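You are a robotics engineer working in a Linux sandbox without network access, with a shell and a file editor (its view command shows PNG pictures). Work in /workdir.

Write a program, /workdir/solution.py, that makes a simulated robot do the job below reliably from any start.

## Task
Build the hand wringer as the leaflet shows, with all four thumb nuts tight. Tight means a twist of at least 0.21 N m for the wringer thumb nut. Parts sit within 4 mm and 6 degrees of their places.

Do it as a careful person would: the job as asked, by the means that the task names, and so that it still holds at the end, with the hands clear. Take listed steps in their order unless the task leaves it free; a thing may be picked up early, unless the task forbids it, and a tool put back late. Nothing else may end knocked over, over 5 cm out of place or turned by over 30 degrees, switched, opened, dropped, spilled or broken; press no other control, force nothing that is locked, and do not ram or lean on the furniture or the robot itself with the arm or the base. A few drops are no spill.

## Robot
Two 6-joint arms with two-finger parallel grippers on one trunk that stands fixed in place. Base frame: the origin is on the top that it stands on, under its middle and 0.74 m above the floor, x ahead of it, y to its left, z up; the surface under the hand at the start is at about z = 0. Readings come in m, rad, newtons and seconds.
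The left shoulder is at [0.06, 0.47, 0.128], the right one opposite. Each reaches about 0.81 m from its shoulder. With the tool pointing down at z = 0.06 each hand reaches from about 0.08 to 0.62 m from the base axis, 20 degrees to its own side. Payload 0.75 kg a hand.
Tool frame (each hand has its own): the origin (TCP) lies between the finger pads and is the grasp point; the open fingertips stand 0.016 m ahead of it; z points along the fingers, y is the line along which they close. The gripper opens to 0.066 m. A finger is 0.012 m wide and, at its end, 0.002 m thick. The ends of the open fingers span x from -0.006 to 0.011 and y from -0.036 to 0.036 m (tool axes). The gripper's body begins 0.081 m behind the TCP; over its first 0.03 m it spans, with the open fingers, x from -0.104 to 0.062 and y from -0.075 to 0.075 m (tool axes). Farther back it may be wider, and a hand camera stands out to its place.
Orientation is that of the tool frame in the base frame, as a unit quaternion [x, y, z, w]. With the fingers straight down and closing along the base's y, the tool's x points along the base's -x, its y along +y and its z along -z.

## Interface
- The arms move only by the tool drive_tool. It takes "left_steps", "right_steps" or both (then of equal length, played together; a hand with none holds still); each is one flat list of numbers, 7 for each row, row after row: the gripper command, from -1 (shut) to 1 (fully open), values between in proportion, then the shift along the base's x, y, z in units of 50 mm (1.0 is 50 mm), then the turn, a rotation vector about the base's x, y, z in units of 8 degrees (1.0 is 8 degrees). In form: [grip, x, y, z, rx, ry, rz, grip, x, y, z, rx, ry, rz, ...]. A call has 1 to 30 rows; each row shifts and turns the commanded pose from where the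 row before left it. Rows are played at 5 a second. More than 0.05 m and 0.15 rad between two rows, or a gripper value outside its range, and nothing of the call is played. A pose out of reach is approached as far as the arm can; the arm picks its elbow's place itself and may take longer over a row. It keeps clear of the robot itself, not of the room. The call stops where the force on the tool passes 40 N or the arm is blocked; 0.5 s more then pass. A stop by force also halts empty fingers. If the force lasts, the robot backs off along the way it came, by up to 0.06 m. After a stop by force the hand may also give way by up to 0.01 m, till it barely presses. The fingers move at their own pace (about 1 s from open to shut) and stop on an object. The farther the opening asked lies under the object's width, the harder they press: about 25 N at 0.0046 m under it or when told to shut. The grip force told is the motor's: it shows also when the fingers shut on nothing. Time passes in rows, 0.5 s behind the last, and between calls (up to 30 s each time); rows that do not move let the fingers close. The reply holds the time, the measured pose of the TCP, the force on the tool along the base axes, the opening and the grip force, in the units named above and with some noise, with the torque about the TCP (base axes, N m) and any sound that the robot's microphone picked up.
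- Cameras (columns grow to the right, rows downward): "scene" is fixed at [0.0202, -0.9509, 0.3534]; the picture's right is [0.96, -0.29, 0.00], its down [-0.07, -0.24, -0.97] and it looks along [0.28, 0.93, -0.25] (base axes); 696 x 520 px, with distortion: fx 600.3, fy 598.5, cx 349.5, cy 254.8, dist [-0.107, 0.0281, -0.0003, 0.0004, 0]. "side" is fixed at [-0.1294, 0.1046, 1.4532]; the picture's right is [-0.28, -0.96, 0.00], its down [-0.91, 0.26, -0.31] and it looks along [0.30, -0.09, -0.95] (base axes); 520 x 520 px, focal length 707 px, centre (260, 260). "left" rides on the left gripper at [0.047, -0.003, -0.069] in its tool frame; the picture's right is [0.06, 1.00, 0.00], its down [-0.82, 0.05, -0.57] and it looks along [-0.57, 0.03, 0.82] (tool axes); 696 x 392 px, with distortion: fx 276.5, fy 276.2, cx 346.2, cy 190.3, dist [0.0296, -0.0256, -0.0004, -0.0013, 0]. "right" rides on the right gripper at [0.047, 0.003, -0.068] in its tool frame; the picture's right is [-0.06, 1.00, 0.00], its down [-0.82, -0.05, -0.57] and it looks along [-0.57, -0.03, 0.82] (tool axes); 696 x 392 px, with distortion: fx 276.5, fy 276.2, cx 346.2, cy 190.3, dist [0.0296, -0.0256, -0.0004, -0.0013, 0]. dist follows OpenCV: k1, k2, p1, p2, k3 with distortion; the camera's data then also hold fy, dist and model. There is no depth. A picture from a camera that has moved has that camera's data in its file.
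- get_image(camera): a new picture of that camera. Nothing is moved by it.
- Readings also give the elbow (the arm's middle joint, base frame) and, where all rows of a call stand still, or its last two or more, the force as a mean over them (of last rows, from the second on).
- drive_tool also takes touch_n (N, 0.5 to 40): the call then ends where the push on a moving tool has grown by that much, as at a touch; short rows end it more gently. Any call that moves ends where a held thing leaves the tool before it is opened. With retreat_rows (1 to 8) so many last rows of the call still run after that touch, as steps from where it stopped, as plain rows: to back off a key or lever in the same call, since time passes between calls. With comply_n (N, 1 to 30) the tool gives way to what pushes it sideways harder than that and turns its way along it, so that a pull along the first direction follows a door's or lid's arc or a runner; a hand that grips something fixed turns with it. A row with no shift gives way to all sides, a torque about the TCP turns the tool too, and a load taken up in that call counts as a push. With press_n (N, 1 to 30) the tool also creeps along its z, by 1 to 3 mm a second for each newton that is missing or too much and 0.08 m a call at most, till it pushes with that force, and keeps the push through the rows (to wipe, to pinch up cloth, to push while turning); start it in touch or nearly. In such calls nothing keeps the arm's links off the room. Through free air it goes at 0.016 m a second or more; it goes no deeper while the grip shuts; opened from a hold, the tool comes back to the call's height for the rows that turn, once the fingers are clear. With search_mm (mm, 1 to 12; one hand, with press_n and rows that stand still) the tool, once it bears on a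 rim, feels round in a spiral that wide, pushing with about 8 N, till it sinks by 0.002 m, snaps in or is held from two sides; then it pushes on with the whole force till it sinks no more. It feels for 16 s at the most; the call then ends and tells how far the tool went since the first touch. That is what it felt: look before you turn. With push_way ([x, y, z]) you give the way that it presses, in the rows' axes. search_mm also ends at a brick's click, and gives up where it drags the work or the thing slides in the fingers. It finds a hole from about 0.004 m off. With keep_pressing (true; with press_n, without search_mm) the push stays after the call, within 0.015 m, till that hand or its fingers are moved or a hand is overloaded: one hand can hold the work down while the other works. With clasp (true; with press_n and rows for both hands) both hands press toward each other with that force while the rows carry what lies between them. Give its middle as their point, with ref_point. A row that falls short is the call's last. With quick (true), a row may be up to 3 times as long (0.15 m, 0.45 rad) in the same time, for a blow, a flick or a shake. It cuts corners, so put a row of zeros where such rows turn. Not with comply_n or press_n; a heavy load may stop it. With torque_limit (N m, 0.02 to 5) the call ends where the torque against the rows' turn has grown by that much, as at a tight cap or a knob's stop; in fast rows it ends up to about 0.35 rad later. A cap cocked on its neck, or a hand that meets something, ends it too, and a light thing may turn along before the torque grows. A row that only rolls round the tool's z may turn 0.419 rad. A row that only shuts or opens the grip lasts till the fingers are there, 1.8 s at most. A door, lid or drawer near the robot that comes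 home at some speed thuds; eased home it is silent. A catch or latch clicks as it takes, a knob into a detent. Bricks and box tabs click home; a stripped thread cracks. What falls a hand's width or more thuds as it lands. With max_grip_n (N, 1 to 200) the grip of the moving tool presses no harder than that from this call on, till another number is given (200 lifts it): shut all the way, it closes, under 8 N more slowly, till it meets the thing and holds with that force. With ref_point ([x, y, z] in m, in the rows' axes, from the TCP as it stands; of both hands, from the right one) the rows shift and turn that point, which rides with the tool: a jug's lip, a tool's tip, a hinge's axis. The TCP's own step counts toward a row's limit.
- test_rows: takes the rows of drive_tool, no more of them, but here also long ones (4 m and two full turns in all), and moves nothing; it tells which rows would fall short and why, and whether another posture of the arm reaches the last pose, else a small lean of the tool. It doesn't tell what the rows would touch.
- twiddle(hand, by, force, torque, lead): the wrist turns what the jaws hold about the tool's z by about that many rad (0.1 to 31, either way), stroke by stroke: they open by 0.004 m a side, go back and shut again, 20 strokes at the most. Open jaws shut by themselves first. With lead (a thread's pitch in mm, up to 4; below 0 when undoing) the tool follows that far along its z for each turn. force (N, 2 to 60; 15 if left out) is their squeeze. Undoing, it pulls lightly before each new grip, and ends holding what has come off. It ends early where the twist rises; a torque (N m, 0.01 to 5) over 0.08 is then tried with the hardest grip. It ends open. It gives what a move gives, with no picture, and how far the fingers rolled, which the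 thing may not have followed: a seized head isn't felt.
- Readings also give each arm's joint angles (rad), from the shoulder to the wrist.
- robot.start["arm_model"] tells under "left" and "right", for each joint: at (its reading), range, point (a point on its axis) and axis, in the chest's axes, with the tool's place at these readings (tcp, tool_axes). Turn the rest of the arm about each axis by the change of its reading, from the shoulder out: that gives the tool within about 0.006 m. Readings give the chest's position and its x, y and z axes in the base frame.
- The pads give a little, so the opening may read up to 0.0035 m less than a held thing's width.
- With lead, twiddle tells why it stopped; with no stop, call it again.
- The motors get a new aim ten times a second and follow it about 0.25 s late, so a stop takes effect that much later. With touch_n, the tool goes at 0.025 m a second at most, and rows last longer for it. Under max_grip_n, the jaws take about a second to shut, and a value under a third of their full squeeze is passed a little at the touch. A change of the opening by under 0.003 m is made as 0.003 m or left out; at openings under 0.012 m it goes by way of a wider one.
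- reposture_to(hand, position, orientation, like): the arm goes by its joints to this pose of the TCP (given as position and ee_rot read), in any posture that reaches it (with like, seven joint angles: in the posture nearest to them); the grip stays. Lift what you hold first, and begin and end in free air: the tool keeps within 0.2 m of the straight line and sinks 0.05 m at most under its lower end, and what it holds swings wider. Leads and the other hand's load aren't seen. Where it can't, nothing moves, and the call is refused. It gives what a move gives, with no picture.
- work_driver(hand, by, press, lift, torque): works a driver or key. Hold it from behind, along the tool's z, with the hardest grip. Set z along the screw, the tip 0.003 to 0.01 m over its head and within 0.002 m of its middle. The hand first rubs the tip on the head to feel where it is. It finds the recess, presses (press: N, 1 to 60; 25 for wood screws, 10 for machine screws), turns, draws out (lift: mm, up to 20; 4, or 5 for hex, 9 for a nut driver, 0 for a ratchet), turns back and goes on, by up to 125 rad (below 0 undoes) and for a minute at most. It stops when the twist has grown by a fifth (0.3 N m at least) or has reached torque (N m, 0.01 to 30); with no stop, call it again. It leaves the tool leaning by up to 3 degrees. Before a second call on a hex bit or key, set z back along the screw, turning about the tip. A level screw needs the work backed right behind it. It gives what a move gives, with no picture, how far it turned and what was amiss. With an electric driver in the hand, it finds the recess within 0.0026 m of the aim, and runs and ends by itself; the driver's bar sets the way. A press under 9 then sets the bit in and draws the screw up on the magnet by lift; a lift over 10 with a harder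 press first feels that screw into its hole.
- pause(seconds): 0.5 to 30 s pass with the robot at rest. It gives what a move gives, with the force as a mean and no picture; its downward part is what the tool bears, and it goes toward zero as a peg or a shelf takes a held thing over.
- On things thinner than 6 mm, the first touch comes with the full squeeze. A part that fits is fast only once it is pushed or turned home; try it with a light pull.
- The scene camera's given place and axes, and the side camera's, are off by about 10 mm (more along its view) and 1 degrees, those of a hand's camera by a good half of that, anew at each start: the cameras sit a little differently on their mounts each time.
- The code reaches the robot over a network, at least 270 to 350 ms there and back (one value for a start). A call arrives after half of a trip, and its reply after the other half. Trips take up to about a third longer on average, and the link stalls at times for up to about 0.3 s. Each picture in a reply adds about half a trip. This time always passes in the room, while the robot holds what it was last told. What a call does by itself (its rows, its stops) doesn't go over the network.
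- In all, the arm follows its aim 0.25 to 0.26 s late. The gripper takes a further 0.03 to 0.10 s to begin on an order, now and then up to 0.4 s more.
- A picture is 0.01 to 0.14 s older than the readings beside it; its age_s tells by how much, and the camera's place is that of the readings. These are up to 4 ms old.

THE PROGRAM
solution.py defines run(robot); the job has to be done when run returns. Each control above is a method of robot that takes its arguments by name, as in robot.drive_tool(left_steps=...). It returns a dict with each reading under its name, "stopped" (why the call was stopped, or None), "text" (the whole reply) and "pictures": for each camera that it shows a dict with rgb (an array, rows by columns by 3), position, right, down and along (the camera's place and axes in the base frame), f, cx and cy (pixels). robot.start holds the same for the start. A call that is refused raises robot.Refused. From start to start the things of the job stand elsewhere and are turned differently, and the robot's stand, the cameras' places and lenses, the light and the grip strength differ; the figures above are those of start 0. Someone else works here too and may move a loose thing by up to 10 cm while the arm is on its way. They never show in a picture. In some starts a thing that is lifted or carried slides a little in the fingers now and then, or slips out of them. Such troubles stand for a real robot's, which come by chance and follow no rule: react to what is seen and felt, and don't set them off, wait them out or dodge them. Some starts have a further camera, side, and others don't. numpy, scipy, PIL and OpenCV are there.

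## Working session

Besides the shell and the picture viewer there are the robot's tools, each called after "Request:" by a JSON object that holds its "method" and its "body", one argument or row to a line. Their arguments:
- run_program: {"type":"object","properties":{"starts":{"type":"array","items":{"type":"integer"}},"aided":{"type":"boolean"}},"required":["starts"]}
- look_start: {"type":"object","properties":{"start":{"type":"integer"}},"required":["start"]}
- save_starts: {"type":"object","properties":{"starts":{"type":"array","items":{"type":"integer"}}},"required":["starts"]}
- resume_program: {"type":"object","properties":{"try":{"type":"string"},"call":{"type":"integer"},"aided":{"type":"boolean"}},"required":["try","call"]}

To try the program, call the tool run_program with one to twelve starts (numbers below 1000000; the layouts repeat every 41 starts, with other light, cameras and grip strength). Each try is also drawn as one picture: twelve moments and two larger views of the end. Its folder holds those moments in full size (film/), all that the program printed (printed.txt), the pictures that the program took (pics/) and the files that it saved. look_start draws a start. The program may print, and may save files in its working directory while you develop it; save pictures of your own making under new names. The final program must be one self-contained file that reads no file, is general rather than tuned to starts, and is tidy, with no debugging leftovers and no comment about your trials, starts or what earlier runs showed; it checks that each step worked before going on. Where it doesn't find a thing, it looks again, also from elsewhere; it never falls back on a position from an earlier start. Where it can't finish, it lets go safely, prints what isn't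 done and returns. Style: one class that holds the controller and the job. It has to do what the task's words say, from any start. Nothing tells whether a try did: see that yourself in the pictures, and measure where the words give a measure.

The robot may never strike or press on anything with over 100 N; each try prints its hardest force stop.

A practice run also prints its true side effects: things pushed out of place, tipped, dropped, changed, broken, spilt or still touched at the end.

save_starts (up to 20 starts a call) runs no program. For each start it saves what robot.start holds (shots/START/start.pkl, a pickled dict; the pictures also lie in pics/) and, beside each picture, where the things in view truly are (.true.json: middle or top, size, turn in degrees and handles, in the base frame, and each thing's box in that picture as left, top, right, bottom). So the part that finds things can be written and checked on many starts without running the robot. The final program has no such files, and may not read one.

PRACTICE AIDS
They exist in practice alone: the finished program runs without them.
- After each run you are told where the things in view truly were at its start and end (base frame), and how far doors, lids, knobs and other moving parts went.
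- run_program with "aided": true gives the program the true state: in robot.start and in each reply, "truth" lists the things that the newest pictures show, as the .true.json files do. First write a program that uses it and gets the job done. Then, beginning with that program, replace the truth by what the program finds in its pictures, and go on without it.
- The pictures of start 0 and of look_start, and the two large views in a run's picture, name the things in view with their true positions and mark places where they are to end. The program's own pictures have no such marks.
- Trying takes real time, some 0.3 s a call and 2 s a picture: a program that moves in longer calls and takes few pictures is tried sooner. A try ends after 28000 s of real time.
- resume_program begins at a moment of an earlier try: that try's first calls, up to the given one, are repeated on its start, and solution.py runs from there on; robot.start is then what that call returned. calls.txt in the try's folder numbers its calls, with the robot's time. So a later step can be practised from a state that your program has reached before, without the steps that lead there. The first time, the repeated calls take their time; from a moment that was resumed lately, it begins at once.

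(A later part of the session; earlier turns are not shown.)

```bash
cd /workdir; cat src/y_job.py
```

```text
# ---------------------------------------------------------------- the job

FRICTION = np.array([5, 2, 7, 2.3, 2, 4.5]) * 1e-3
LOAD_FRICTION = np.array([0, 1.7, 0, 0, 0, 0]) * 1e-3
SAG = np.array([0, 3, 3, 12, 12, 0]) * 1e-3
FREE_PACE, CARRY_PACE, NEAR_PACE, TOUCH_PACE = 36 * MM, 24 * MM, 10 * MM, 3 * MM
SURVEY_SPOTS = [(-0.14, 0.29), (0.02, 0.29), (-0.2, 0.08), (-0.14, 0.42), (-0.24, -0.08), (-0.1, -0.12), (0.03, -0.25), (-0.11, -0.28),
                (-0.25, -0.25), (-0.2, -0.42), (-0.06, -0.45), (0.07, -0.42)]
SEARCH_ORDER = (DRIVE_ROLLER, PRESSURE_ROLLER, YOKE, PAN, BUFFER, NUT, SHORT_BLOCK, TALL_BLOCK)
RELAY_COST, HELD_RATING, NUT_LEAN = 2.5, 0.4, 20


class Replay:
    def __init__(self, source):
        self.source, self.seen = source, []

    def __iter__(self):
        yield from list(self.seen)
        for each in self.source:
            self.seen.append(each)
            yield each


class Setback(Exception):
    """A step did not work out and has to be done again."""


class Wringer:
    def __init__(self, robot):
        self.robot = robot
        self.arms = [make_arm(robot.start, hand) for hand in ('left', 'right')]
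        self.station, self.sightings, self.parts, self.last_seen = None, [], [], {}
        self.read(robot.start)
        for arm in self.arms:
            arm.window = make_view(robot.start['pictures'][arm.hand])
            arm.stated = inverse(arm.read) @ arm.window.pose
            self.set_mount(arm, arm.stated)
            arm.errors, arm.drag, arm.held, arm.opening = np.zeros(18), np.zeros(6), None, FULL_OPENING
            arm.mat = np.array([0.1, 0.2, 5.0])
            arm.command, arm.is_unsure = self.command_for(arm, arm.joints), True
            arm.home = joints_for(arm, frame((0.26, 0.43 * arm.side, 0.3), np.diag([-1.0, 1, -1])))[0]

    # ------------------------------------------------------------ driving the arms

    def read(self, reply):
        for arm in self.arms:
            arm.read = frame(reply[arm.hand + '_position'], Rotation.from_quat(reply[arm.hand + '_ee_rot']).as_matrix())
            arm.joints, arm.width = joints_for(arm, arm.read)[0], reply[arm.hand + '_width']
        return reply

    @staticmethod
    def command_for(arm, joints):
        """The pose to command so that the soft joints come to rest at these angles, given the way they last moved."""
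        torques = gravity_torques(arm, joints, arm.held.part.kind.mass if arm.held else 0)
        return linkage(arm, joints + arm.drag * (FRICTION + LOAD_FRICTION * abs(torques)) - SAG * torques).tool

    def drive(self, arm, rows, **options):
        grip = 2 * min(arm.opening / FULL_OPENING, 1) - 1
        steps = [float(value) for row in rows for value in (grip, *row[:3] / 0.05, *np.degrees(row[3:]) / 8)]
        return self.read(self.robot.drive_tool(**{arm.hand + '_steps': steps}, **options))

    def follow(self, arm, path, trust=0.5, **options):
        """Drives along joint angles, a row each. What is then missing corrects the belief about the command by trust."""
        rows, before = [], arm.joints
        for joints in path:
            arm.drag, before = np.clip(arm.drag + (joints - before) / 0.002, -1, 1), joints
            aim = self.command_for(arm, joints)
            step, arm.command = step_between(arm.command, aim), aim
            count = int(max(np.linalg.norm(step[:3]) / 0.048, np.linalg.norm(step[3:]) / 0.14)) + 1
            rows += [step / count] * count
        rows.append(np.zeros(6))
        for first in range(0, len(rows), 30):
            reply = self.drive(arm, rows[first:first + 30], **options)
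            if reply['stopped']:
                arm.command, arm.is_unsure = self.command_for(arm, arm.joints), True
                raise Setback(f'the {arm.hand} arm was stopped: {reply["stopped"]}')
        if trust:
            missing = step_between(arm.command, self.command_for(arm, arm.joints))
            arm.command, arm.is_unsure = nudged(arm.command, missing * (1 if arm.is_unsure else trust)), False

    def tool(self, arm):
        return true_tool(arm, arm.joints)

    def glide(self, arm, pose, pace=NEAR_PACE, trust=0.5, **options):
        """Moves the tool along a straight line."""
        path, spare = readings_for(arm, line_between(self.tool(arm), pose, pace))
        if spare.min() < -0.06 or abs(np.diff(np.r_[[arm.joints], path], axis=0)).max() > 0.8:
            raise Setback(f'a straight way is out of the {arm.hand} arm\'s reach')
        self.follow(arm, path, trust, **options)

    def settle(self, arm, pose, run_up, tolerance=0.5 * MM):
        """Brings the tool exactly to a pose: by the same short run of all joints, till friction is allowed for."""
        target = readings_for(arm, pose)[0]
        run = target - readings_for(arm, shifted(pose, run_up))[0]
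        start = target - np.where(run < 0, -1, 1) * np.maximum(abs(run), 0.007)
        for _ in range(4):
            self.follow(arm, [*joint_line(arm, arm.joints, start, NEAR_PACE), start,
                              *joint_line(arm, start, target, 5 * MM)], trust=0.9)
            missing = step_between(self.tool(arm), pose)
            if np.linalg.norm(missing[:2]) < tolerance and np.linalg.norm(missing[2:] * (1, 0.2, 0.2, 0.2)) < 2 * MM:
                break

    def things(self, *left_out):
        """All that is known to stand on the table."""
        things = [Record(shape=ROBOT_FEET, pose=frame())]
        if self.station is None:
            return things + [Record(shape=UNSEEN_CLUTTER, pose=frame())]
        things += [Record(shape=shape, pose=self.station @ pose)
                   for shape, pose in ((STATION, frame()), (FIXTURES, frame()), (LEAFLET, LEAFLET_POSE))]
        left_out += tuple(arm.held.part for arm in self.arms if arm.held)
        return things + [each for each in self.parts if all(each is not other for other in left_out)]

    def room(self, *extra):
        """What the hands have to keep clear of."""
        return make_room([*self.things(), Record(shape=WALLS, pose=frame()), *extra],
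                         frame() if self.station is None else self.station)

    def other(self, arm):
        return self.arms[arm is self.arms[0]]

    def travel(self, arm, goals):
        """Moves through free air to the first of some sets of joint angles that there is a way to."""
        other = self.other(arm)
        room = self.room(*(Record(shape=body.shape, pose=self.tool(other) @ body.pose) for body in hand_bodies(other.width)))
        for goal in goals:
            route = find_route(room, arm, hand_bodies(max(arm.width, arm.opening), arm.held), arm.joints, goal)
            if route is not None:
                path = [arm.joints] + [joints for start, end in zip([arm.joints] + route, route)
                                       for joints in joint_line(arm, start, end, CARRY_PACE if arm.held else FREE_PACE)]
                easing = [path[-1] + share * (path[-2:][0] - path[-1]) for share in (0.45, 0.15, 0)]
                return self.follow(arm, path[1:-1] + easing)
        raise Setback(f'there is no free way for the {arm.hand} arm')

    def travel_to(self, arm, pose):
        self.travel(arm, [readings_for(arm, pose)[0]])

    def make_way_for(self, arm):
        other = self.other(arm)
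        if abs(other.joints - other.home)[:3].max() > 0.1:
            self.travel(other, [other.home])

    def set_opening(self, arm, opening, **options):
        arm.opening = opening
        self.drive(arm, [np.zeros(6)] * 2, **options)

    # ------------------------------------------------------------ looking

    def snap(self, arm):
        view = make_view(self.robot.get_image(camera=arm.hand)['pictures'][arm.hand])
        view.arm, view.joints = arm, joints_for(arm, view.pose @ inverse(arm.stated))[0]
        view.width = arm.width
        return self.located(view)

    @staticmethod
    def located(view):
        """The view, with its camera where the arm's calibration puts it and without the fingers."""
        tool = true_tool(view.arm, view.joints)
        view.pose = tool @ camera_mount(view.arm, view.arm.errors)
        mask_fingers(view, tool, view.width)
        return view

    @staticmethod
    def set_mount(arm, mount):
        """Notes where the camera sits on the tool, and with that its window between the open fingers."""
        arm.mount = arm.window.pose = mount
        mask_fingers(arm.window, frame(), FULL_OPENING)

    def look_at(self, arm, points, distance, direction=-Z):
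        room, bodies = self.room(), hand_bodies(FULL_OPENING)
        self.travel(arm, islice((joints for joints in viewpoints(arm, points, distance, np.array(direction, float))
                                 if clearance(room, bodies, true_tool(arm, joints)) >= AMPLE), 3))
        if arm.opening < FULL_OPENING:
            self.set_opening(arm, FULL_OPENING)
        return self.snap(arm)

    def find_station(self):
        arm = self.arms[1]
        self.make_way_for(arm)
        for x, y in product((0.4, 0.28), (0, -0.15, 0.15)):
            view = self.look_at(arm, patch_around((x, y, 0.05), 0.12), 0.36, (0, 0.5, -1))
            pose, score = search_station(view, frame((x, y, MAT_TOP)), 0.2)
            if score > 0.6:
                return pose
        raise Setback('the base of the wringer is nowhere to be seen')

    def calibrate_hands(self):
        """Finds the station, and from it how the hands and their cameras truly lie."""
        station, views = self.find_station(), []
        for arm in self.arms[::-1]:
            self.make_way_for(arm)
            own = [self.look_at(arm, carry(station, STATION.corners), distance, (ahead, -across * arm.side, -1))
                   for distance, ahead, across in ((0.28, 0, 0.4), (0.28, 0.7, 0.2), (0.42, 0.7, 1.1), (0.4, -0.1, 1.3),
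                                                   (0.26, 0, 0.9))]
            self.set_mount(arm, find_camera_mount(own, arm.stated, FULL_OPENING))
            views += own
        fits = [fit_station(view, search_station(self.located(view), station, 0.04)[0]) for view in views]
        for _ in range(3):
            best = {arm.hand: max(fit.support for view, fit in zip(views, fits) if view.arm is arm) for arm in self.arms}
            self.sightings = [make_sighting(view.arm, view, fit) for view, fit in zip(views, fits)
                              if fit.support > 0.85 * best[view.arm.hand]]
            station = calibrate(self.arms, self.sightings, station)
            fits = [fit_station(self.located(view), station) for view in views]
        self.station = station
        for arm in self.arms:
            arm.mat = mat_tints([view for view in views if view.arm is arm], station)
        self.last_seen = {kind.name: carry(station, kind.usual) for kind in LEAFLET_ORDER if kind.usual}

    # ------------------------------------------------------------ keeping track of the loose parts

    def loose(self, kind):
        return [part for part in self.parts if part.kind is kind and not part.is_fitted]

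    def missing(self, kind):
        return len(kind.places) - sum(part.kind is kind for part in self.parts)

    def forget(self, part):
        self.parts = [each for each in self.parts if each is not part]
        self.last_seen[part.kind.name] = part.pose[:3, 3]

    def examine(self, view, part, reach):
        """Finds a loose part again within reach of where it was; forgets it if it is not there."""
        things = self.things(part)
        covers = covers_of(view, things, part.pose, radius_of(part.shape))
        fit = fit_lying(view, part.kind, self.station, part.pose, covers, 8)
        if reach or fit.rating < SURE:
            rival = search_part(view, part.kind, self.station, part.pose[:3, 3], reach or 0.01, things)
            is_other = any(overlap(part.shape, rival.pose, each.pose) for each in self.loose(part.kind) if each is not part)
            fit = rival if rival.rating > fit.rating + 0.04 and not is_other else fit
        if fit.rating < DOUBTFUL - 0.05:
            self.forget(part)
            return False
        part.pose = aligned(part.kind, fit.pose, part.pose)
        return True

    def check_parts(self, view, besides=None):
        """Brings up to date those loose parts that a view shows well."""
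        for part in self.parts:
            distance = np.linalg.norm(part.pose[:3, 3] - view.pose[:3, 3])
            if not part.is_fitted and part is not besides and distance < 0.3:
                covers = covers_of(view, self.things(part), part.pose, radius_of(part.shape))
                if visible_edges(view, part.shape, part.pose, covers).share > 0.9:
                    self.examine(view, part, 0)

    def survey(self, kinds):
        """Looks over the table, first where parts were last seen, till all parts of these kinds are known."""
        views = []
        for offset in ((0, 0), (-0.06, 0.07), (0.05, -0.06), (-0.06, -0.07)):
            spots = list(carry(self.station, [(x + offset[0], y + offset[1], 0.01) for x, y in SURVEY_SPOTS]))
            while spots:
                wanted = [kind for kind in SEARCH_ORDER if self.missing(kind) and any(kind is each for each in kinds)]
                if not wanted:
                    return
                near = self.last_seen.get(wanted[0].name, spots[0])
                spots.sort(key=lambda spot: np.linalg.norm(spot - near) + 0.3 * (spot[1] * near[1] < 0))
                batch, spots = spots[:4], spots[4:]
                for spot in sorted(batch, key=lambda spot: -spot[1]):
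                    arm = self.arms[int(spot[1] < self.station[1, 3])]
                    self.make_way_for(arm)
                    views = views[-7:] + [self.look_at(arm, patch_around(spot, 0.1), 0.29)]
                    if any(offset):
                        self.check_parts(views[-1])
                for kind in SEARCH_ORDER:
                    self.collect(views[-6:], kind)

    def collect(self, views, kind):
        """Adds the missing parts of a kind that the views show; a doubtful one gets a close look first."""
        if self.missing(kind):
            for fit in hunt(views, kind, self.station, self.things(), self.missing(kind), self.last_seen.get(kind.name)):
                part = Record(kind=kind, shape=kind.shape, pose=fit.pose, is_fitted=False)
                self.parts.append(part)
                if fit.rating < SURE:
                    self.examine(self.look_closely(part), part, 0.015)

    def look_closely(self, part):
        arm = self.arms[int(part.pose[1, 3] < self.station[1, 3])]
        self.make_way_for(arm)
        return self.look_at(arm, carry(part.pose, part.shape.corners), 0.14 + radius_of(part.shape), (0.35, -0.35 * arm.side, -1))

    # ------------------------------------------------------------ moving the parts

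    def goals_for(self, kind, place):
        """The part's place, then poses on the mat that lead to it in one and in two more moves."""
        room = self.room()
        goal = make_goal(self.station @ place @ kind.symmetries, kind.way_in @ self.station[:3, :3].T,
                         lean=NUT_LEAN if kind is NUT else 50, is_final=True)
        for _ in range(4):
            if len(goal.poses):
                yield goal
                goal = relay_goal(self.arms, room, kind, self.station, goal)

    def choose(self, kind, goals):
        """The best way to bring one of the loose parts to the nearest goal that any of them can get to."""
        room, best = self.room(), Record(cost=np.inf)
        for moves, goal in enumerate(goals):
            for part, arm in product(self.loose(kind), self.arms):
                plan = plan_transfer(arm, room, part, goal)
                plan.cost += RELAY_COST * moves
                best = min(best, plan, key=lambda each: each.cost)
            if best.cost < RELAY_COST * (moves + 2):
                break
        if best.cost == np.inf:
            raise Setback(f'no hand can get at a {kind.name}')
        return best

    def pick(self, plan):
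        arm, part, kind = plan.arm, plan.part, plan.part.kind
        self.make_way_for(arm)
        arm.opening, before = min(plan.width + 2 * PICK_GAP, FULL_OPENING), part.pose
        self.travel_to(arm, backed_off(part.pose @ plan.grasp, PICK_BACK))
        view = self.snap(arm)
        if not self.examine(view, part, 0.02):
            raise Setback(f'the {kind.name} is no longer where it was')
        self.check_parts(view, part)
        tool, (shift, turned) = part.pose @ plan.grasp, gap_between(before, part.pose)
        if shift > 12 * MM or turned > 15 or crowding(self.room(), tool, arm.opening, [], PICK_BACK / 2) == np.inf:
            raise Setback(f'the {kind.name} lies otherwise than it seemed')
        self.settle(arm, backed_off(tool, 12 * MM), -14 * MM * tool[:3, 2], 1 * MM)
        self.glide(arm, tool, 4 * MM, trust=0)
        self.set_opening(arm, 0, max_grip_n=kind.squeeze)
        centred = inverse(self.tool(arm)) @ part.pose
        arm.held = Record(part=part, shape=part.shape, pose=shifted(centred, Y * (inverse(plan.grasp) - centred)[1, 3]))
        self.glide(arm, shifted(self.tool(arm), LIFT * Z))
        self.check_grip(arm, self.snap(arm), True)

    def check_grip(self, arm, view, has_slid=False):
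        """Measures how the part sits in the fingers, and tells by how much that has changed."""
        held, tool = arm.held, true_tool(arm, view.joints)
        fit = fit_held(view, held.part.kind, tool, held.pose, has_slid)
        if fit.rating < HELD_RATING:
            raise Setback(f'the {held.part.kind.name} is not in the fingers as it should be')
        before, held.pose = held.pose, aligned(held.part.kind, inverse(tool) @ fit.pose, held.pose)
        return gap_between(before, held.pose)

    def deliver(self, arm, goals):
        """Brings the held part to the nearest goal that its grip allows; tells whether that was its place."""
        room, grasp = self.room(), Record(pose=inverse(arm.held.pose), width=arm.width + 2 * MM)
        best = (np.inf, None, None)
        for moves, goal in enumerate(goals):
            cost, index = make_approach(arm, room, goal, [grasp]).best_with(0)
            best = min(best, (cost + RELAY_COST * moves, goal, goal.poses[index]), key=lambda each: each[0])
            if best[0] < RELAY_COST * (moves + 2):
                break
        cost, goal, target = best
        if cost == np.inf:
            raise Setback(f'the {arm.held.part.kind.name} cannot be put anywhere with this grip')
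        if goal.is_final:
            self.seat(arm, target, goal.way)
        else:
            self.put_down(arm, target, goal.way)
        return goal.is_final

    def tool_for(self, arm, pose):
        return pose @ inverse(arm.held.pose)

    def let_go(self, arm):
        """Opens the fingers a little and draws the hand back; the part is noted where it was let go."""
        part = arm.held.part
        part.pose = self.tool(arm) @ arm.held.pose
        self.set_opening(arm, min(arm.width + 2 * PLACE_GAP + 2 * MM, FULL_OPENING), max_grip_n=200)
        arm.held = None
        self.glide(arm, backed_off(self.tool(arm), PLACE_BACK), 6 * MM)
        return part

    def put_down(self, arm, target, way):
        self.travel_to(arm, self.tool_for(arm, shifted(target, way[0])))
        self.check_grip(arm, self.snap(arm))
        self.settle(arm, self.tool_for(arm, shifted(target, 7 * MM * Z)), 14 * MM * Z, 2 * MM)
        self.glide(arm, self.tool_for(arm, shifted(target, -1 * MM * Z)), TOUCH_PACE, trust=0)
        part = self.let_go(arm)
        part.pose = grounded(self.station, part.shape, part.pose)
        if not self.examine(self.snap(arm), part, 0.01):
            raise Setback(f'the {part.kind.name} did not stay where it was put')

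    def take_aim(self, arm, target, offset):
        """Holds the part beside its way in, where the camera sees past it; the target as it is seen from there."""
        tool, room, bodies = self.tool_for(arm, shifted(target, offset)), self.room(), hand_bodies(arm.width, arm.held)
        focus = shifted(target, offset)[:3, 3] - 0.02 * Z
        poses = [pose for pose in sighting_poses(arm, tool, self.station, self.things(), focus)
                 if readings_for(arm, pose)[1] > 0 and clearance(room, bodies, pose) > 8 * MM]
        self.travel(arm, [readings_for(arm, pose)[0] for pose in poses[:3] + [tool]])
        view = self.snap(arm)
        self.check_grip(arm, view)
        covers = [*(each for each in self.parts if each.is_fitted),
                  Record(shape=arm.held.shape, pose=true_tool(arm, view.joints) @ arm.held.pose)]
        fit = fit_pose(view, STATION, self.station, firmness(2, 0.25), covers, 5)
        return fit.pose @ inverse(self.station) @ target

    def seat(self, arm, place, way):
        """Lowers the held part into its place, and starts afresh where it catches."""
        kind = arm.held.part.kind
        for _ in range(5):
            target = self.take_aim(arm, place, way[0])
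            self.travel_to(arm, self.tool_for(arm, shifted(target, way[0])))
            for offset in way[1:-1]:
                self.glide(arm, self.tool_for(arm, shifted(target, offset)))
            self.settle(arm, self.tool_for(arm, shifted(target, way[-1])), 12 * MM * Z)
            if self.lower(arm, target, way[-1][2]):
                break
            for offset in way[::-1]:
                self.glide(arm, self.tool_for(arm, shifted(target, offset)), 6 * MM)
        else:
            raise Setback(f'the {kind.name} does not go into its place')
        part = self.let_go(arm)
        part.pose, part.is_fitted = place, True

    def lower(self, arm, target, height):
        """Lowers the held part in stages; tells whether it went all the way."""
        for level in (height - 9 * MM, -1.5 * MM):
            self.glide(arm, self.tool_for(arm, shifted(target, level * Z)), TOUCH_PACE if height - level < 0.03 else 6 * MM, trust=0)
            self.check_grip(arm, self.snap(arm))
            pose = self.tool(arm) @ arm.held.pose
            corners = arm.held.shape.corners
            if (carry(pose, corners) - carry(aligned(arm.held.part.kind, target, pose), corners))[:, 2].max() > max(level, 0) + 3 * MM:
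                return False
        return True

    def install(self, kind, place):
        """Gets a part of this kind into a place, by way of the mat where one move will not do."""
        for _ in range(14):
            try:
                self.survey([kind])
                goals = Replay(self.goals_for(kind, place))
                plan = self.choose(kind, goals)
                self.pick(plan)
                if self.deliver(plan.arm, goals):
                    return
            except Setback as setback:
                self.note(setback)
                self.recover()
        raise Setback(f'the {kind.name} could not be fitted')

    def note(self, setback):
        print(setback)

    def recover(self):
        """Frees the hands after a setback: what one still holds is put down."""
        for arm in self.arms:
            if arm.held:
                raise RuntimeError('held')
```

```bash
cd /workdir; cat src/a_geom.py src/b_shape.py src/c_pic.py src/d_arm.py
```

```text
"""Builds the hand wringer with two arms, guided by the cameras on the hands."""
from functools import cache
from itertools import islice, product
from types import SimpleNamespace as Record

import cv2
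import numpy as np
from scipy.optimize import least_squares
from scipy.spatial.transform import Rotation

MM = 0.001
X, Y, Z = np.eye(3)
MAT_TOP = 9 * MM
MOVING_JOINTS = [0, 1, 3, 4, 5, 6]


# ---------------------------------------------------------------- rigid motions

def turn(rotvec):
    return cv2.Rodrigues(np.asarray(rotvec, float))[0]


def rotvec_of(matrix):
    return Rotation.from_matrix(matrix[..., :3, :3]).as_rotvec()


def frame(origin=(0, 0, 0), axes=np.eye(3)):
    """One pose, or many where origins or axes come as arrays."""
    pose = np.zeros(np.broadcast_shapes(np.shape(origin)[:-1], np.shape(axes)[:-2]) + (4, 4))
    pose[..., :3, :3], pose[..., :3, 3], pose[..., 3, 3] = axes, origin, 1
    return pose


def inverse(pose):
    return frame(-pose[:3, :3].T @ pose[:3, 3], pose[:3, :3].T)


def carry(pose, points):
    return np.asarray(points) @ pose[:3, :3].T + pose[:3, 3]


def nudged(pose, step):
    """The pose shifted by step[:3] and turned about its own origin by step[3:], both in the outer axes."""
    return frame(pose[:3, 3] + step[:3], turn(step[3:]) @ pose[:3, :3])


def shifted(poses, offset):
    return frame(poses[..., :3, 3] + offset, poses[..., :3, :3])


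def backed_off(tools, distance):
    return shifted(tools, -distance * tools[..., :3, 2])


def step_between(start, end):
    return np.concatenate([end[..., :3, 3] - start[..., :3, 3],
                           rotvec_of(end[..., :3, :3] @ np.swapaxes(start[..., :3, :3], -1, -2))], -1)


def gap_between(start, end):
    """The distance (m) and the angle (degrees) between two poses."""
    step = step_between(start, end)
    return np.linalg.norm(step[:3]), np.degrees(np.linalg.norm(step[3:]))


def unit(vector):
    return vector / (np.linalg.norm(vector, axis=-1, keepdims=True) + 1e-12)


def yawed(degrees):
    return turn(Z * np.radians(degrees))


def heading(vector):
    return np.degrees(np.arctan2(vector[1], vector[0]))


def angle_between(a, b):
    return np.degrees(np.arccos(np.clip(unit(a) @ unit(b), -1, 1)))


def swing(a, b):
    """The smallest rotation that takes direction a to direction b."""
    return turn(unit(np.cross(a, b)) * np.radians(angle_between(a, b)))


# ---------------------------------------------------------------- shapes made of boxes and cylinders

def inside(shape, points):
    hit = np.zeros(len(points), bool)
    for low, high in shape.boxes:
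        hit |= np.all((points > low) & (points < high), axis=1)
    for centre, axis, radius, half in shape.cylinders:
        offset = points - centre
        hit |= (abs(offset[:, axis]) < half) & ((offset ** 2).sum(1) - offset[:, axis] ** 2 < radius ** 2)
    return hit


def make_shape(boxes=(), cylinders=(), holes=(), spacing=3.0):
    """A solid with sample points on its creases; all measures are given in mm.

    A box is (x0, x1, y0, y1, z0, z1), a cylinder (centre, axis, radius, length), a hole's mouth (centre, axis, radius).
    """
    shape = Record(boxes=[np.array(b, float).reshape(3, 2).T * MM for b in boxes],
                   cylinders=[(np.array(c) * MM, a, r * MM, n * MM / 2) for c, a, r, n in cylinders],
                   spacing=spacing * MM)
    eye, samples = np.eye(3), []

    def add_circle(centre, axis, radius, is_hole):
        count = max(16, int(2 * np.pi * radius / shape.spacing * (1.5 if is_hole else 1)))
        angle = (np.arange(count)[:, None] + 0.5) * 2 * np.pi / count
        out = np.cos(angle) * eye[axis - 2] + np.sin(angle) * eye[axis - 1]
        samples.append((centre + radius * out, np.cross(eye[axis], out), out, np.full(count, is_hole)))

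    for corners in shape.boxes:
        for axis in range(3):
            length = corners[1, axis] - corners[0, axis]
            count = max(2, int(round(length / shape.spacing)))
            for i, j in np.ndindex(2, 2):
                points = np.empty((count, 3))
                points[:, axis] = corners[0, axis] + length * (np.arange(count) + 0.5) / count
                points[:, axis - 2], points[:, axis - 1] = corners[i, axis - 2], corners[j, axis - 1]
                samples.append((points, np.tile(eye[axis], (count, 1)), np.tile(eye[axis - 1], (count, 1)),
                                np.zeros(count, bool)))
    for centre, axis, radius, half in shape.cylinders:
        for side in (-1, 1):
            add_circle(centre + side * half * eye[axis], axis, radius, False)
    for centre, axis, radius in holes:
        add_circle(np.array(centre) * MM, axis, radius * MM, True)
    points, along, across, is_hole = (np.concatenate(part) for part in zip(*samples))
    solid = sum(inside(shape, points + 0.1 * MM * (i * across + j * np.cross(along, across))).astype(int)
                for i in (-1, 1) for j in (-1, 1))
    keep = is_hole | (solid % 2 == 1)
    shape.points, shape.along = points[keep], along[keep]
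    shape.low, shape.high, shape.hulls = points.min(0), points.max(0), hull_points(shape)
    shape.corners = np.concatenate(shape.hulls)
    return shape


def radius_of(shape):
    return np.linalg.norm(shape.high - shape.low) / 2


def blocked(shape, points, eye, grow=-0.15 * MM):
    """Which sight lines from the points to the eye pass through the shape (all in the shape's frame)."""
    ray = eye - points
    ray = np.where(abs(ray) < 1e-9, 1e-9, ray)
    hit = np.zeros(len(points), bool)
    for low, high in shape.boxes:
        a, b = (low - grow - points) / ray, (high + grow - points) / ray
        hit |= np.maximum(np.minimum(a, b).max(1), 0) < np.minimum(np.maximum(a, b).min(1), 1)
    for centre, axis, radius, half in shape.cylinders:
        offset, flat = points - centre, [axis - 2, axis - 1]
        a, b = (-half - grow - offset[:, axis]) / ray[:, axis], (half + grow - offset[:, axis]) / ray[:, axis]
        square = (ray[:, flat] ** 2).sum(1)
        middle = -(ray[:, flat] * offset[:, flat]).sum(1) / square
        spread = middle ** 2 - ((offset[:, flat] ** 2).sum(1) - (radius + grow) ** 2) / square
        root = np.sqrt(np.maximum(spread, 0))
        enter = np.maximum(np.maximum(np.minimum(a, b), middle - root), 0)
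        hit |= (spread > 0) & (enter < np.minimum(np.minimum(np.maximum(a, b), middle + root), 1))
    return hit


def edge_samples(shape, eye):
    """Creases and cylinder outlines as seen from the eye: points and directions."""
    points, along = [shape.points], [shape.along]
    for centre, axis, radius, half in shape.cylinders:
        direction = np.eye(3)[axis]
        toward = (eye - centre) * (1 - direction)
        cosine = min(1.0, radius / max(np.linalg.norm(toward), 1e-9))
        count = max(2, int(round(2 * half / shape.spacing)))
        line = centre + direction * half * (2 * (np.arange(count)[:, None] + 0.5) / count - 1)
        for side in (-1, 1):
            out = cosine * unit(toward) + side * np.sqrt(1 - cosine ** 2) * np.cross(direction, unit(toward))
            points.append(line + radius * out)
            along.append(np.tile(direction, (count, 1)))
    return np.concatenate(points), np.concatenate(along)


def distance_to(shape, points):
    """The distance of points from the shape's surface; negative inside."""
    def combined(gaps):
        return np.linalg.norm(np.maximum(gaps, 0), axis=-1) + np.minimum(gaps.max(-1), 0)

    found = [combined(np.maximum(low - points, points - high)) for low, high in shape.boxes]
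    for centre, axis, radius, half in shape.cylinders:
        offset = points - centre
        found.append(combined(np.stack([np.hypot(offset[..., axis - 2], offset[..., axis - 1]) - radius,
                                        abs(offset[..., axis]) - half], -1)))
    return np.min(found, axis=0)


def hull_points(shape):
    """For each box and cylinder of a shape, points that span it."""
    angle = np.arange(16)[:, None] * np.pi / 8
    hulls = [np.array([corners[pick, range(3)] for pick in np.ndindex(2, 2, 2)]) for corners in shape.boxes]
    for centre, axis, radius, half in shape.cylinders:
        ring = centre + radius * (np.cos(angle) * np.eye(3)[axis - 2] + np.sin(angle) * np.eye(3)[axis - 1])
        hulls.append(np.r_[ring - half * np.eye(3)[axis], ring + half * np.eye(3)[axis]])
    return hulls


def surface_points(shape, spacing):
    """Points spread over the whole surface of a shape."""
    def spread(low, high):
        return np.linspace(low, high, int(np.ceil((high - low) / spacing)) + 1)

    found = []
    for low, high in shape.boxes:
        grid = np.stack(np.meshgrid(*map(spread, low, high)), -1).reshape(-1, 3)
        found.append(grid[np.any((grid == low) | (grid == high), axis=1)])
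    for centre, axis, radius, half in shape.cylinders:
        rings = [(radius, level) for level in spread(-half, half)]
        for size, level in rings + [(size, end) for size in spread(0, radius)[:-1] for end in (-half, half)]:
            angle = np.linspace(0, 2 * np.pi, int(7 * size / spacing) + 4, endpoint=False)[:, None]
            found.append(centre + np.roll(np.c_[0 * angle + level, size * np.cos(angle), size * np.sin(angle)], axis, 1))
    points = np.concatenate(found)
    return points[distance_to(shape, points) > -0.1 * MM]


# ---------------------------------------------------------------- pictures

def make_view(picture):
    """A picture without lens distortion, with the camera's stated pose (x right, y down, z ahead)."""
    focal = np.array([picture['f'], picture.get('fy', picture['f'])])
    centre = np.array([picture['cx'], picture['cy']], float)
    matrix = np.array([[focal[0], 0, centre[0]], [0, focal[1], centre[1]], [0, 0, 1]])
    rgb = np.asarray(picture['rgb'], np.float32)
    size = rgb.shape[1::-1]
    maps = cv2.initUndistortRectifyMap(matrix, np.array(picture.get('dist', [0.0] * 5), float), None, matrix, size,
                                       cv2.CV_32FC1)
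    rgb = np.clip(cv2.remap(rgb, *maps, cv2.INTER_CUBIC, borderMode=cv2.BORDER_REPLICATE), 0, 255)
    framed = (maps[0] > 1) & (maps[0] < size[0] - 2) & (maps[1] > 1) & (maps[1] < size[1] - 2)
    u, _, v = np.linalg.svd(np.c_[picture['right'], picture['down'], picture['along']])
    return Record(rgb=cv2.GaussianBlur(rgb, (0, 0), 0.6), focal=focal, centre=centre, framed=framed, usable=framed,
                  pose=frame(picture['position'], u @ v))


def halved(view):
    if not hasattr(view, 'half'):
        view.half = Record(rgb=cv2.pyrDown(view.rgb), focal=view.focal / 2, centre=view.centre / 2, pose=view.pose,
                           usable=view.usable[::2, ::2], arm=view.arm)
    return view.half


def project(view, points):
    seen = carry(inverse(view.pose), points)
    return seen[..., :2] / np.maximum(seen[..., 2:], 1e-3) * view.focal + view.centre


def sight(view, pixels):
    """The directions that the pixels look along."""
    flat = (np.asarray(pixels, float) - view.centre) / view.focal
    return np.concatenate([flat, np.ones(flat.shape[:-1] + (1,))], -1) @ view.pose[:3, :3].T


def point_at_height(view, pixels, height):
    ray = sight(view, pixels)
    return view.pose[:3, 3] + ray * (height - view.pose[2, 3]) / np.minimum(ray[..., 2:], -1e-3)


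def sample(image, pixels):
    flat = np.asarray(pixels, np.float32).reshape(-1, 2)
    padded = np.zeros((-(-len(flat) // 256) * 256 or 256, 2), np.float32)
    padded[:len(flat)] = flat
    values = cv2.remap(image, padded.reshape(-1, 256, 2), None, cv2.INTER_LINEAR, borderMode=cv2.BORDER_REPLICATE)
    return values.reshape(len(padded), -1)[:len(flat)].reshape(np.shape(pixels)[:-1] + image.shape[2:])


def is_usable(view, pixels):
    column, row = np.round(pixels).astype(int).T
    height, width = view.usable.shape
    within = (column >= 0) & (column < width) & (row >= 0) & (row < height)
    return within & view.usable[np.clip(row, 0, height - 1), np.clip(column, 0, width - 1)]


def silhouette(view, shape, pose, corner=(0, 0), size=None):
    """Which pixels the shape covers, in a window of the picture."""
    mask = np.zeros(view.usable.shape if size is None else size[::-1], np.uint8)
    for hull in shape.hulls:
        pixels = np.clip(project(view, carry(pose, hull)) - corner, -4000, 4000)
        cv2.fillConvexPoly(mask, cv2.convexHull(np.round(pixels * 8).astype(np.int32)), 1, cv2.LINE_8, 3)
    return mask


def visible_edges(view, shape, pose, covers=()):
    """The edge samples of a shape that show in a view, where other things (with shape and pose) may cover them."""
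    eye = carry(inverse(pose), view.pose[:3, 3])
    points, along = edge_samples(shape, eye)
    facing = ~blocked(shape, points, eye)
    placed = carry(pose, points)
    ahead = (placed - view.pose[:3, 3]) @ view.pose[:3, 2] > 0.02
    index = np.flatnonzero(facing & ahead & is_usable(view, project(view, placed)))
    for cover in covers:
        back = inverse(cover.pose)
        index = index[~blocked(cover.shape, carry(back, placed[index]), carry(back, view.pose[:3, 3]), 0.7 * MM)]
    pixels = project(view, placed[index])
    run = project(view, carry(pose, points[index] + along[index] * 0.1 * MM)) - pixels
    extent = np.linalg.norm(run, axis=1) * shape.spacing / (0.1 * MM)
    return Record(index=index, points=points[index], pixels=pixels, normals=unit(run)[:, ::-1] * (1, -1),
                  weights=np.clip(extent / 4, 0.05, 1), extent=extent, share=len(index) / max(1, facing.sum()))


def crowds(edges):
    """How many edges of a shape run together at each sample, so that they count as one in the picture."""
    gaps = edges.pixels[:, None].astype(np.float32) - edges.pixels.astype(np.float32)
    across = (gaps * edges.normals[:, None]).sum(-1)
    near = (abs(across) < 1.5) * np.maximum(1 - np.sqrt((gaps ** 2).sum(-1)) / 8, 0) * (edges.normals @ edges.normals.T) ** 2
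    return np.maximum(near @ np.minimum(edges.extent, 8) / 8, 1)


def contrast(change, level):
    """How marked a change of colour is at a given colour; a change of tint counts more than one of shade."""
    level = level + 12
    power = (level ** 2).sum(-1)
    shade = (change * level).sum(-1) / power
    return np.sqrt(shade ** 2 + 2.5 ** 2 * ((change - shade[..., None] * level) ** 2).sum(-1) / power), np.sqrt(power)


def find_edges(view, edges, reach):
    """For each edge sample the three likeliest edges in the picture: their offsets along the normal and strengths."""
    offsets = np.arange(-reach - 1, reach + 1.01, 0.5)
    line = edges.pixels[:, None] + offsets[None, :, None] * edges.normals[:, None]
    aside = edges.normals[:, None, ::-1] * (1.2, -1.2)
    colours = sum(sample(view.rgb, line + k * aside) for k in (-1, 0, 1)) / 3
    strength, level = contrast(colours[:, 2:] - colours[:, :-2], colours[:, 1:-1])
    sharpness = strength * level
    before, here, after, offsets = sharpness[:, :-2], sharpness[:, 1:-1], sharpness[:, 2:], offsets[2:-2]
    peaks = np.where((here > before) & (here >= after), strength[:, 1:-1], 0)
    exact = offsets + 0.25 * (before - after) / np.minimum(before - 2 * here + after, -1e-9)
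    best = np.argsort(-peaks * np.exp(-0.5 * (offsets / reach) ** 2), axis=1)[:, :3]
    strength = np.take_along_axis(peaks, best, 1)
    edges.offsets = np.where(strength > 0, np.take_along_axis(exact, best, 1), 99)
    edges.strengths = strength ** 2 / (strength ** 2 + 0.05 ** 2)
    return edges


def edge_slopes(view, edges, pose, pivot):
    """How each edge sample moves across its edge in the picture as the shape shifts, or turns about a pivot."""
    placed = carry(pose, edges.points)
    seen = carry(inverse(view.pose), placed)
    scaled = edges.normals * view.focal / seen[:, 2:]
    slope = np.c_[scaled, -(scaled * seen[:, :2]).sum(1) / seen[:, 2]] @ view.pose[:3, :3].T
    return np.c_[slope, np.cross(placed - pivot, slope)]


def edge_misfit(view, edges, pose, spread):
    """How far each sample at this pose lies from its likeliest edge, and how much that counts."""
    moved = ((project(view, carry(pose, edges.points)) - edges.pixels) * edges.normals).sum(1)
    gaps = edges.offsets - moved[:, None]
    likely = edges.strengths / (1 + (gaps / spread) ** 2) ** 2
    pick = np.arange(len(gaps)), likely.argmax(1)
    return gaps[pick], likely[pick] * edges.weights


def firmness(shift_mm, turn_degrees, axes=np.eye(3)):
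    """How firmly a pose is believed, from its likely errors along and about the given axes."""
    spread = np.r_[np.broadcast_to(shift_mm, 3) * MM, np.radians(np.broadcast_to(turn_degrees, 3))]
    basis = np.kron(np.eye(2), axes)
    return basis @ np.diag(spread ** -2.0) @ basis.T


def fit_pose(view, shape, pose, belief, covers=(), reach=6, believed=None):
    """Moves a shape till its edges lie on those of the picture, starting within reach pixels of them."""
    believed = pose if believed is None else believed
    stages = [(r, max(0.7, r / 2.5 - 0.2)) for r in (16, 11, 8, 5, 3.5, 2.5, 2) if r <= max(reach, 2.5)]
    for width, spread in stages:
        edges = visible_edges(view, shape, pose, covers)
        if len(edges.index) < 8:
            return Record(pose=pose, firmness=np.zeros((6, 6)), support=0.0, share=0.0)
        find_edges(view, edges, width)
        for _ in range(3):
            (gaps, weights), slopes = edge_misfit(view, edges, pose, spread), edge_slopes(view, edges, pose, pose[:3, 3])
            weighted = slopes.T * weights * 0.5 / spread ** 2
            pose = nudged(pose, np.linalg.solve(weighted @ slopes + belief,
                                                weighted @ gaps + belief @ step_between(pose, believed)))
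    edges.weights = edges.weights / crowds(edges)
    return Record(pose=pose, firmness=weighted @ slopes, share=edges.share,
                  support=edge_misfit(view, edges, pose, 1.5)[1].sum() / edges.weights.sum())


# ---------------------------------------------------------------- arm kinematics

ELBOW_ROOM = 0.115


def make_arm(start, hand):
    """An arm's measures, from the model that the robot gives: waist, shoulder, elbow and a three-joint wrist."""
    model = start['arm_model'][hand]
    mirror = model['axis'][0][2]
    signs = np.array([mirror, 1, 1, mirror, 1, mirror])
    points, at = np.array(model['point']), signs * np.array(model['at'])[MOVING_JOINTS]
    upper = points[3] - points[1]
    outward = np.cos(at[0]) * upper[0] + np.sin(at[0]) * upper[1]
    return Record(hand=hand, side=1 if hand == 'left' else -1, signs=signs,
                  limits=np.array(model['range'])[MOVING_JOINTS],
                  shoulder=points[1] + start['chest position'], bend=np.arctan2(outward, upper[2]) - at[1],
                  upper=np.linalg.norm(upper), fore=np.linalg.norm(points[5] - points[3]),
                  last=np.linalg.norm(np.array(model['tcp']) - points[5]))


def spun(axis, angles):
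    """Rotations about the y (1) or z (2) axis, for any array of angles."""
    matrix = np.zeros(np.shape(angles) + (3, 3))
    matrix[..., axis, axis] = 1
    matrix[..., axis - 2, axis - 2] = matrix[..., axis - 1, axis - 1] = np.cos(angles)
    matrix[..., axis - 1, axis - 2], matrix[..., axis - 2, axis - 1] = np.sin(angles), -np.sin(angles)
    return matrix


def linkage(arm, joints):
    """Elbow, wrist, joint axes and tool pose for one or many sets of joint angles."""
    q = np.moveaxis(np.asarray(joints, float), -1, 0)
    waist = spun(2, q[0])
    fore = waist @ spun(1, q[1] + q[2])
    rolled = fore @ spun(2, q[3])
    axes = rolled @ spun(1, q[4]) @ spun(2, q[5])
    elbow = arm.shoulder + arm.upper * (waist @ spun(1, q[1] + arm.bend))[..., 2]
    wrist = elbow + arm.fore * fore[..., 2]
    hinges = np.stack([waist[..., 2], waist[..., 1], waist[..., 1], fore[..., 2], rolled[..., 1], axes[..., 2]], -2)
    return Record(elbow=elbow, wrist=wrist, hinges=hinges, tool=frame(wrist + arm.last * axes[..., 2], axes))


def joints_for(arm, poses):
    """Joint angles for one or many tool poses, elbow up, and by how much (rad) they stay within the arm's range."""
    reach = poses[..., :3, 3] - arm.last * poses[..., :3, 2] - arm.shoulder
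    span = np.linalg.norm(reach, axis=-1)
    cosine = (span ** 2 - arm.upper ** 2 - arm.fore ** 2) / (2 * arm.upper * arm.fore)
    fold = np.arccos(np.clip(cosine, -1, 1))
    waist = np.arctan2(reach[..., 1], reach[..., 0])
    lean = np.arccos(reach[..., 2] / span) - np.arctan2(arm.fore * np.sin(fold), arm.upper + arm.fore * np.cos(fold))
    rest = np.swapaxes(spun(2, waist) @ spun(1, lean + fold), -1, -2) @ poses[..., :3, :3]
    joints = np.stack([waist, lean - arm.bend, fold + arm.bend, np.arctan2(rest[..., 1, 2], rest[..., 0, 2]),
                       np.arccos(np.clip(rest[..., 2, 2], -1, 1)), np.arctan2(rest[..., 2, 1], -rest[..., 2, 0])], -1)
    spare = np.minimum(joints - arm.limits[:, 0], arm.limits[:, 1] - joints).min(-1)
    elbow_out = arm.side * arm.upper * np.sin(lean) * np.sin(waist)
    return joints, np.min([spare, fold - 0.2 - np.maximum(cosine - 1, 0), joints[..., 4] - 0.25, 2.2 - abs(joints[..., 3]),
                           6 * (ELBOW_ROOM - elbow_out), 2 * (lean + 0.8)], axis=0)


def gravity_torques(arm, joints, load=0.0):
    """Roughly what gravity asks of each joint (N m), with a load (kg) at the fingers."""
    links = linkage(arm, joints)
    tip = links.tool[..., :3, 3]
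    pivots = np.stack([links.elbow * 0 + arm.shoulder] * 2 + [links.elbow] + [links.wrist] * 3, -2)
    masses = (((arm.shoulder + links.elbow) / 2, 0.8, 2), ((links.elbow + links.wrist) / 2, 0.6, 3),
              (0.55 * links.wrist + 0.45 * tip, 0.8, 6), (tip, load, 6))
    return sum(mass * (np.arange(6) < borne) * (np.cross(centre[..., None, :] - pivots, -9.81 * Z) * links.hinges).sum(-1)
               for centre, mass, borne in masses)
```

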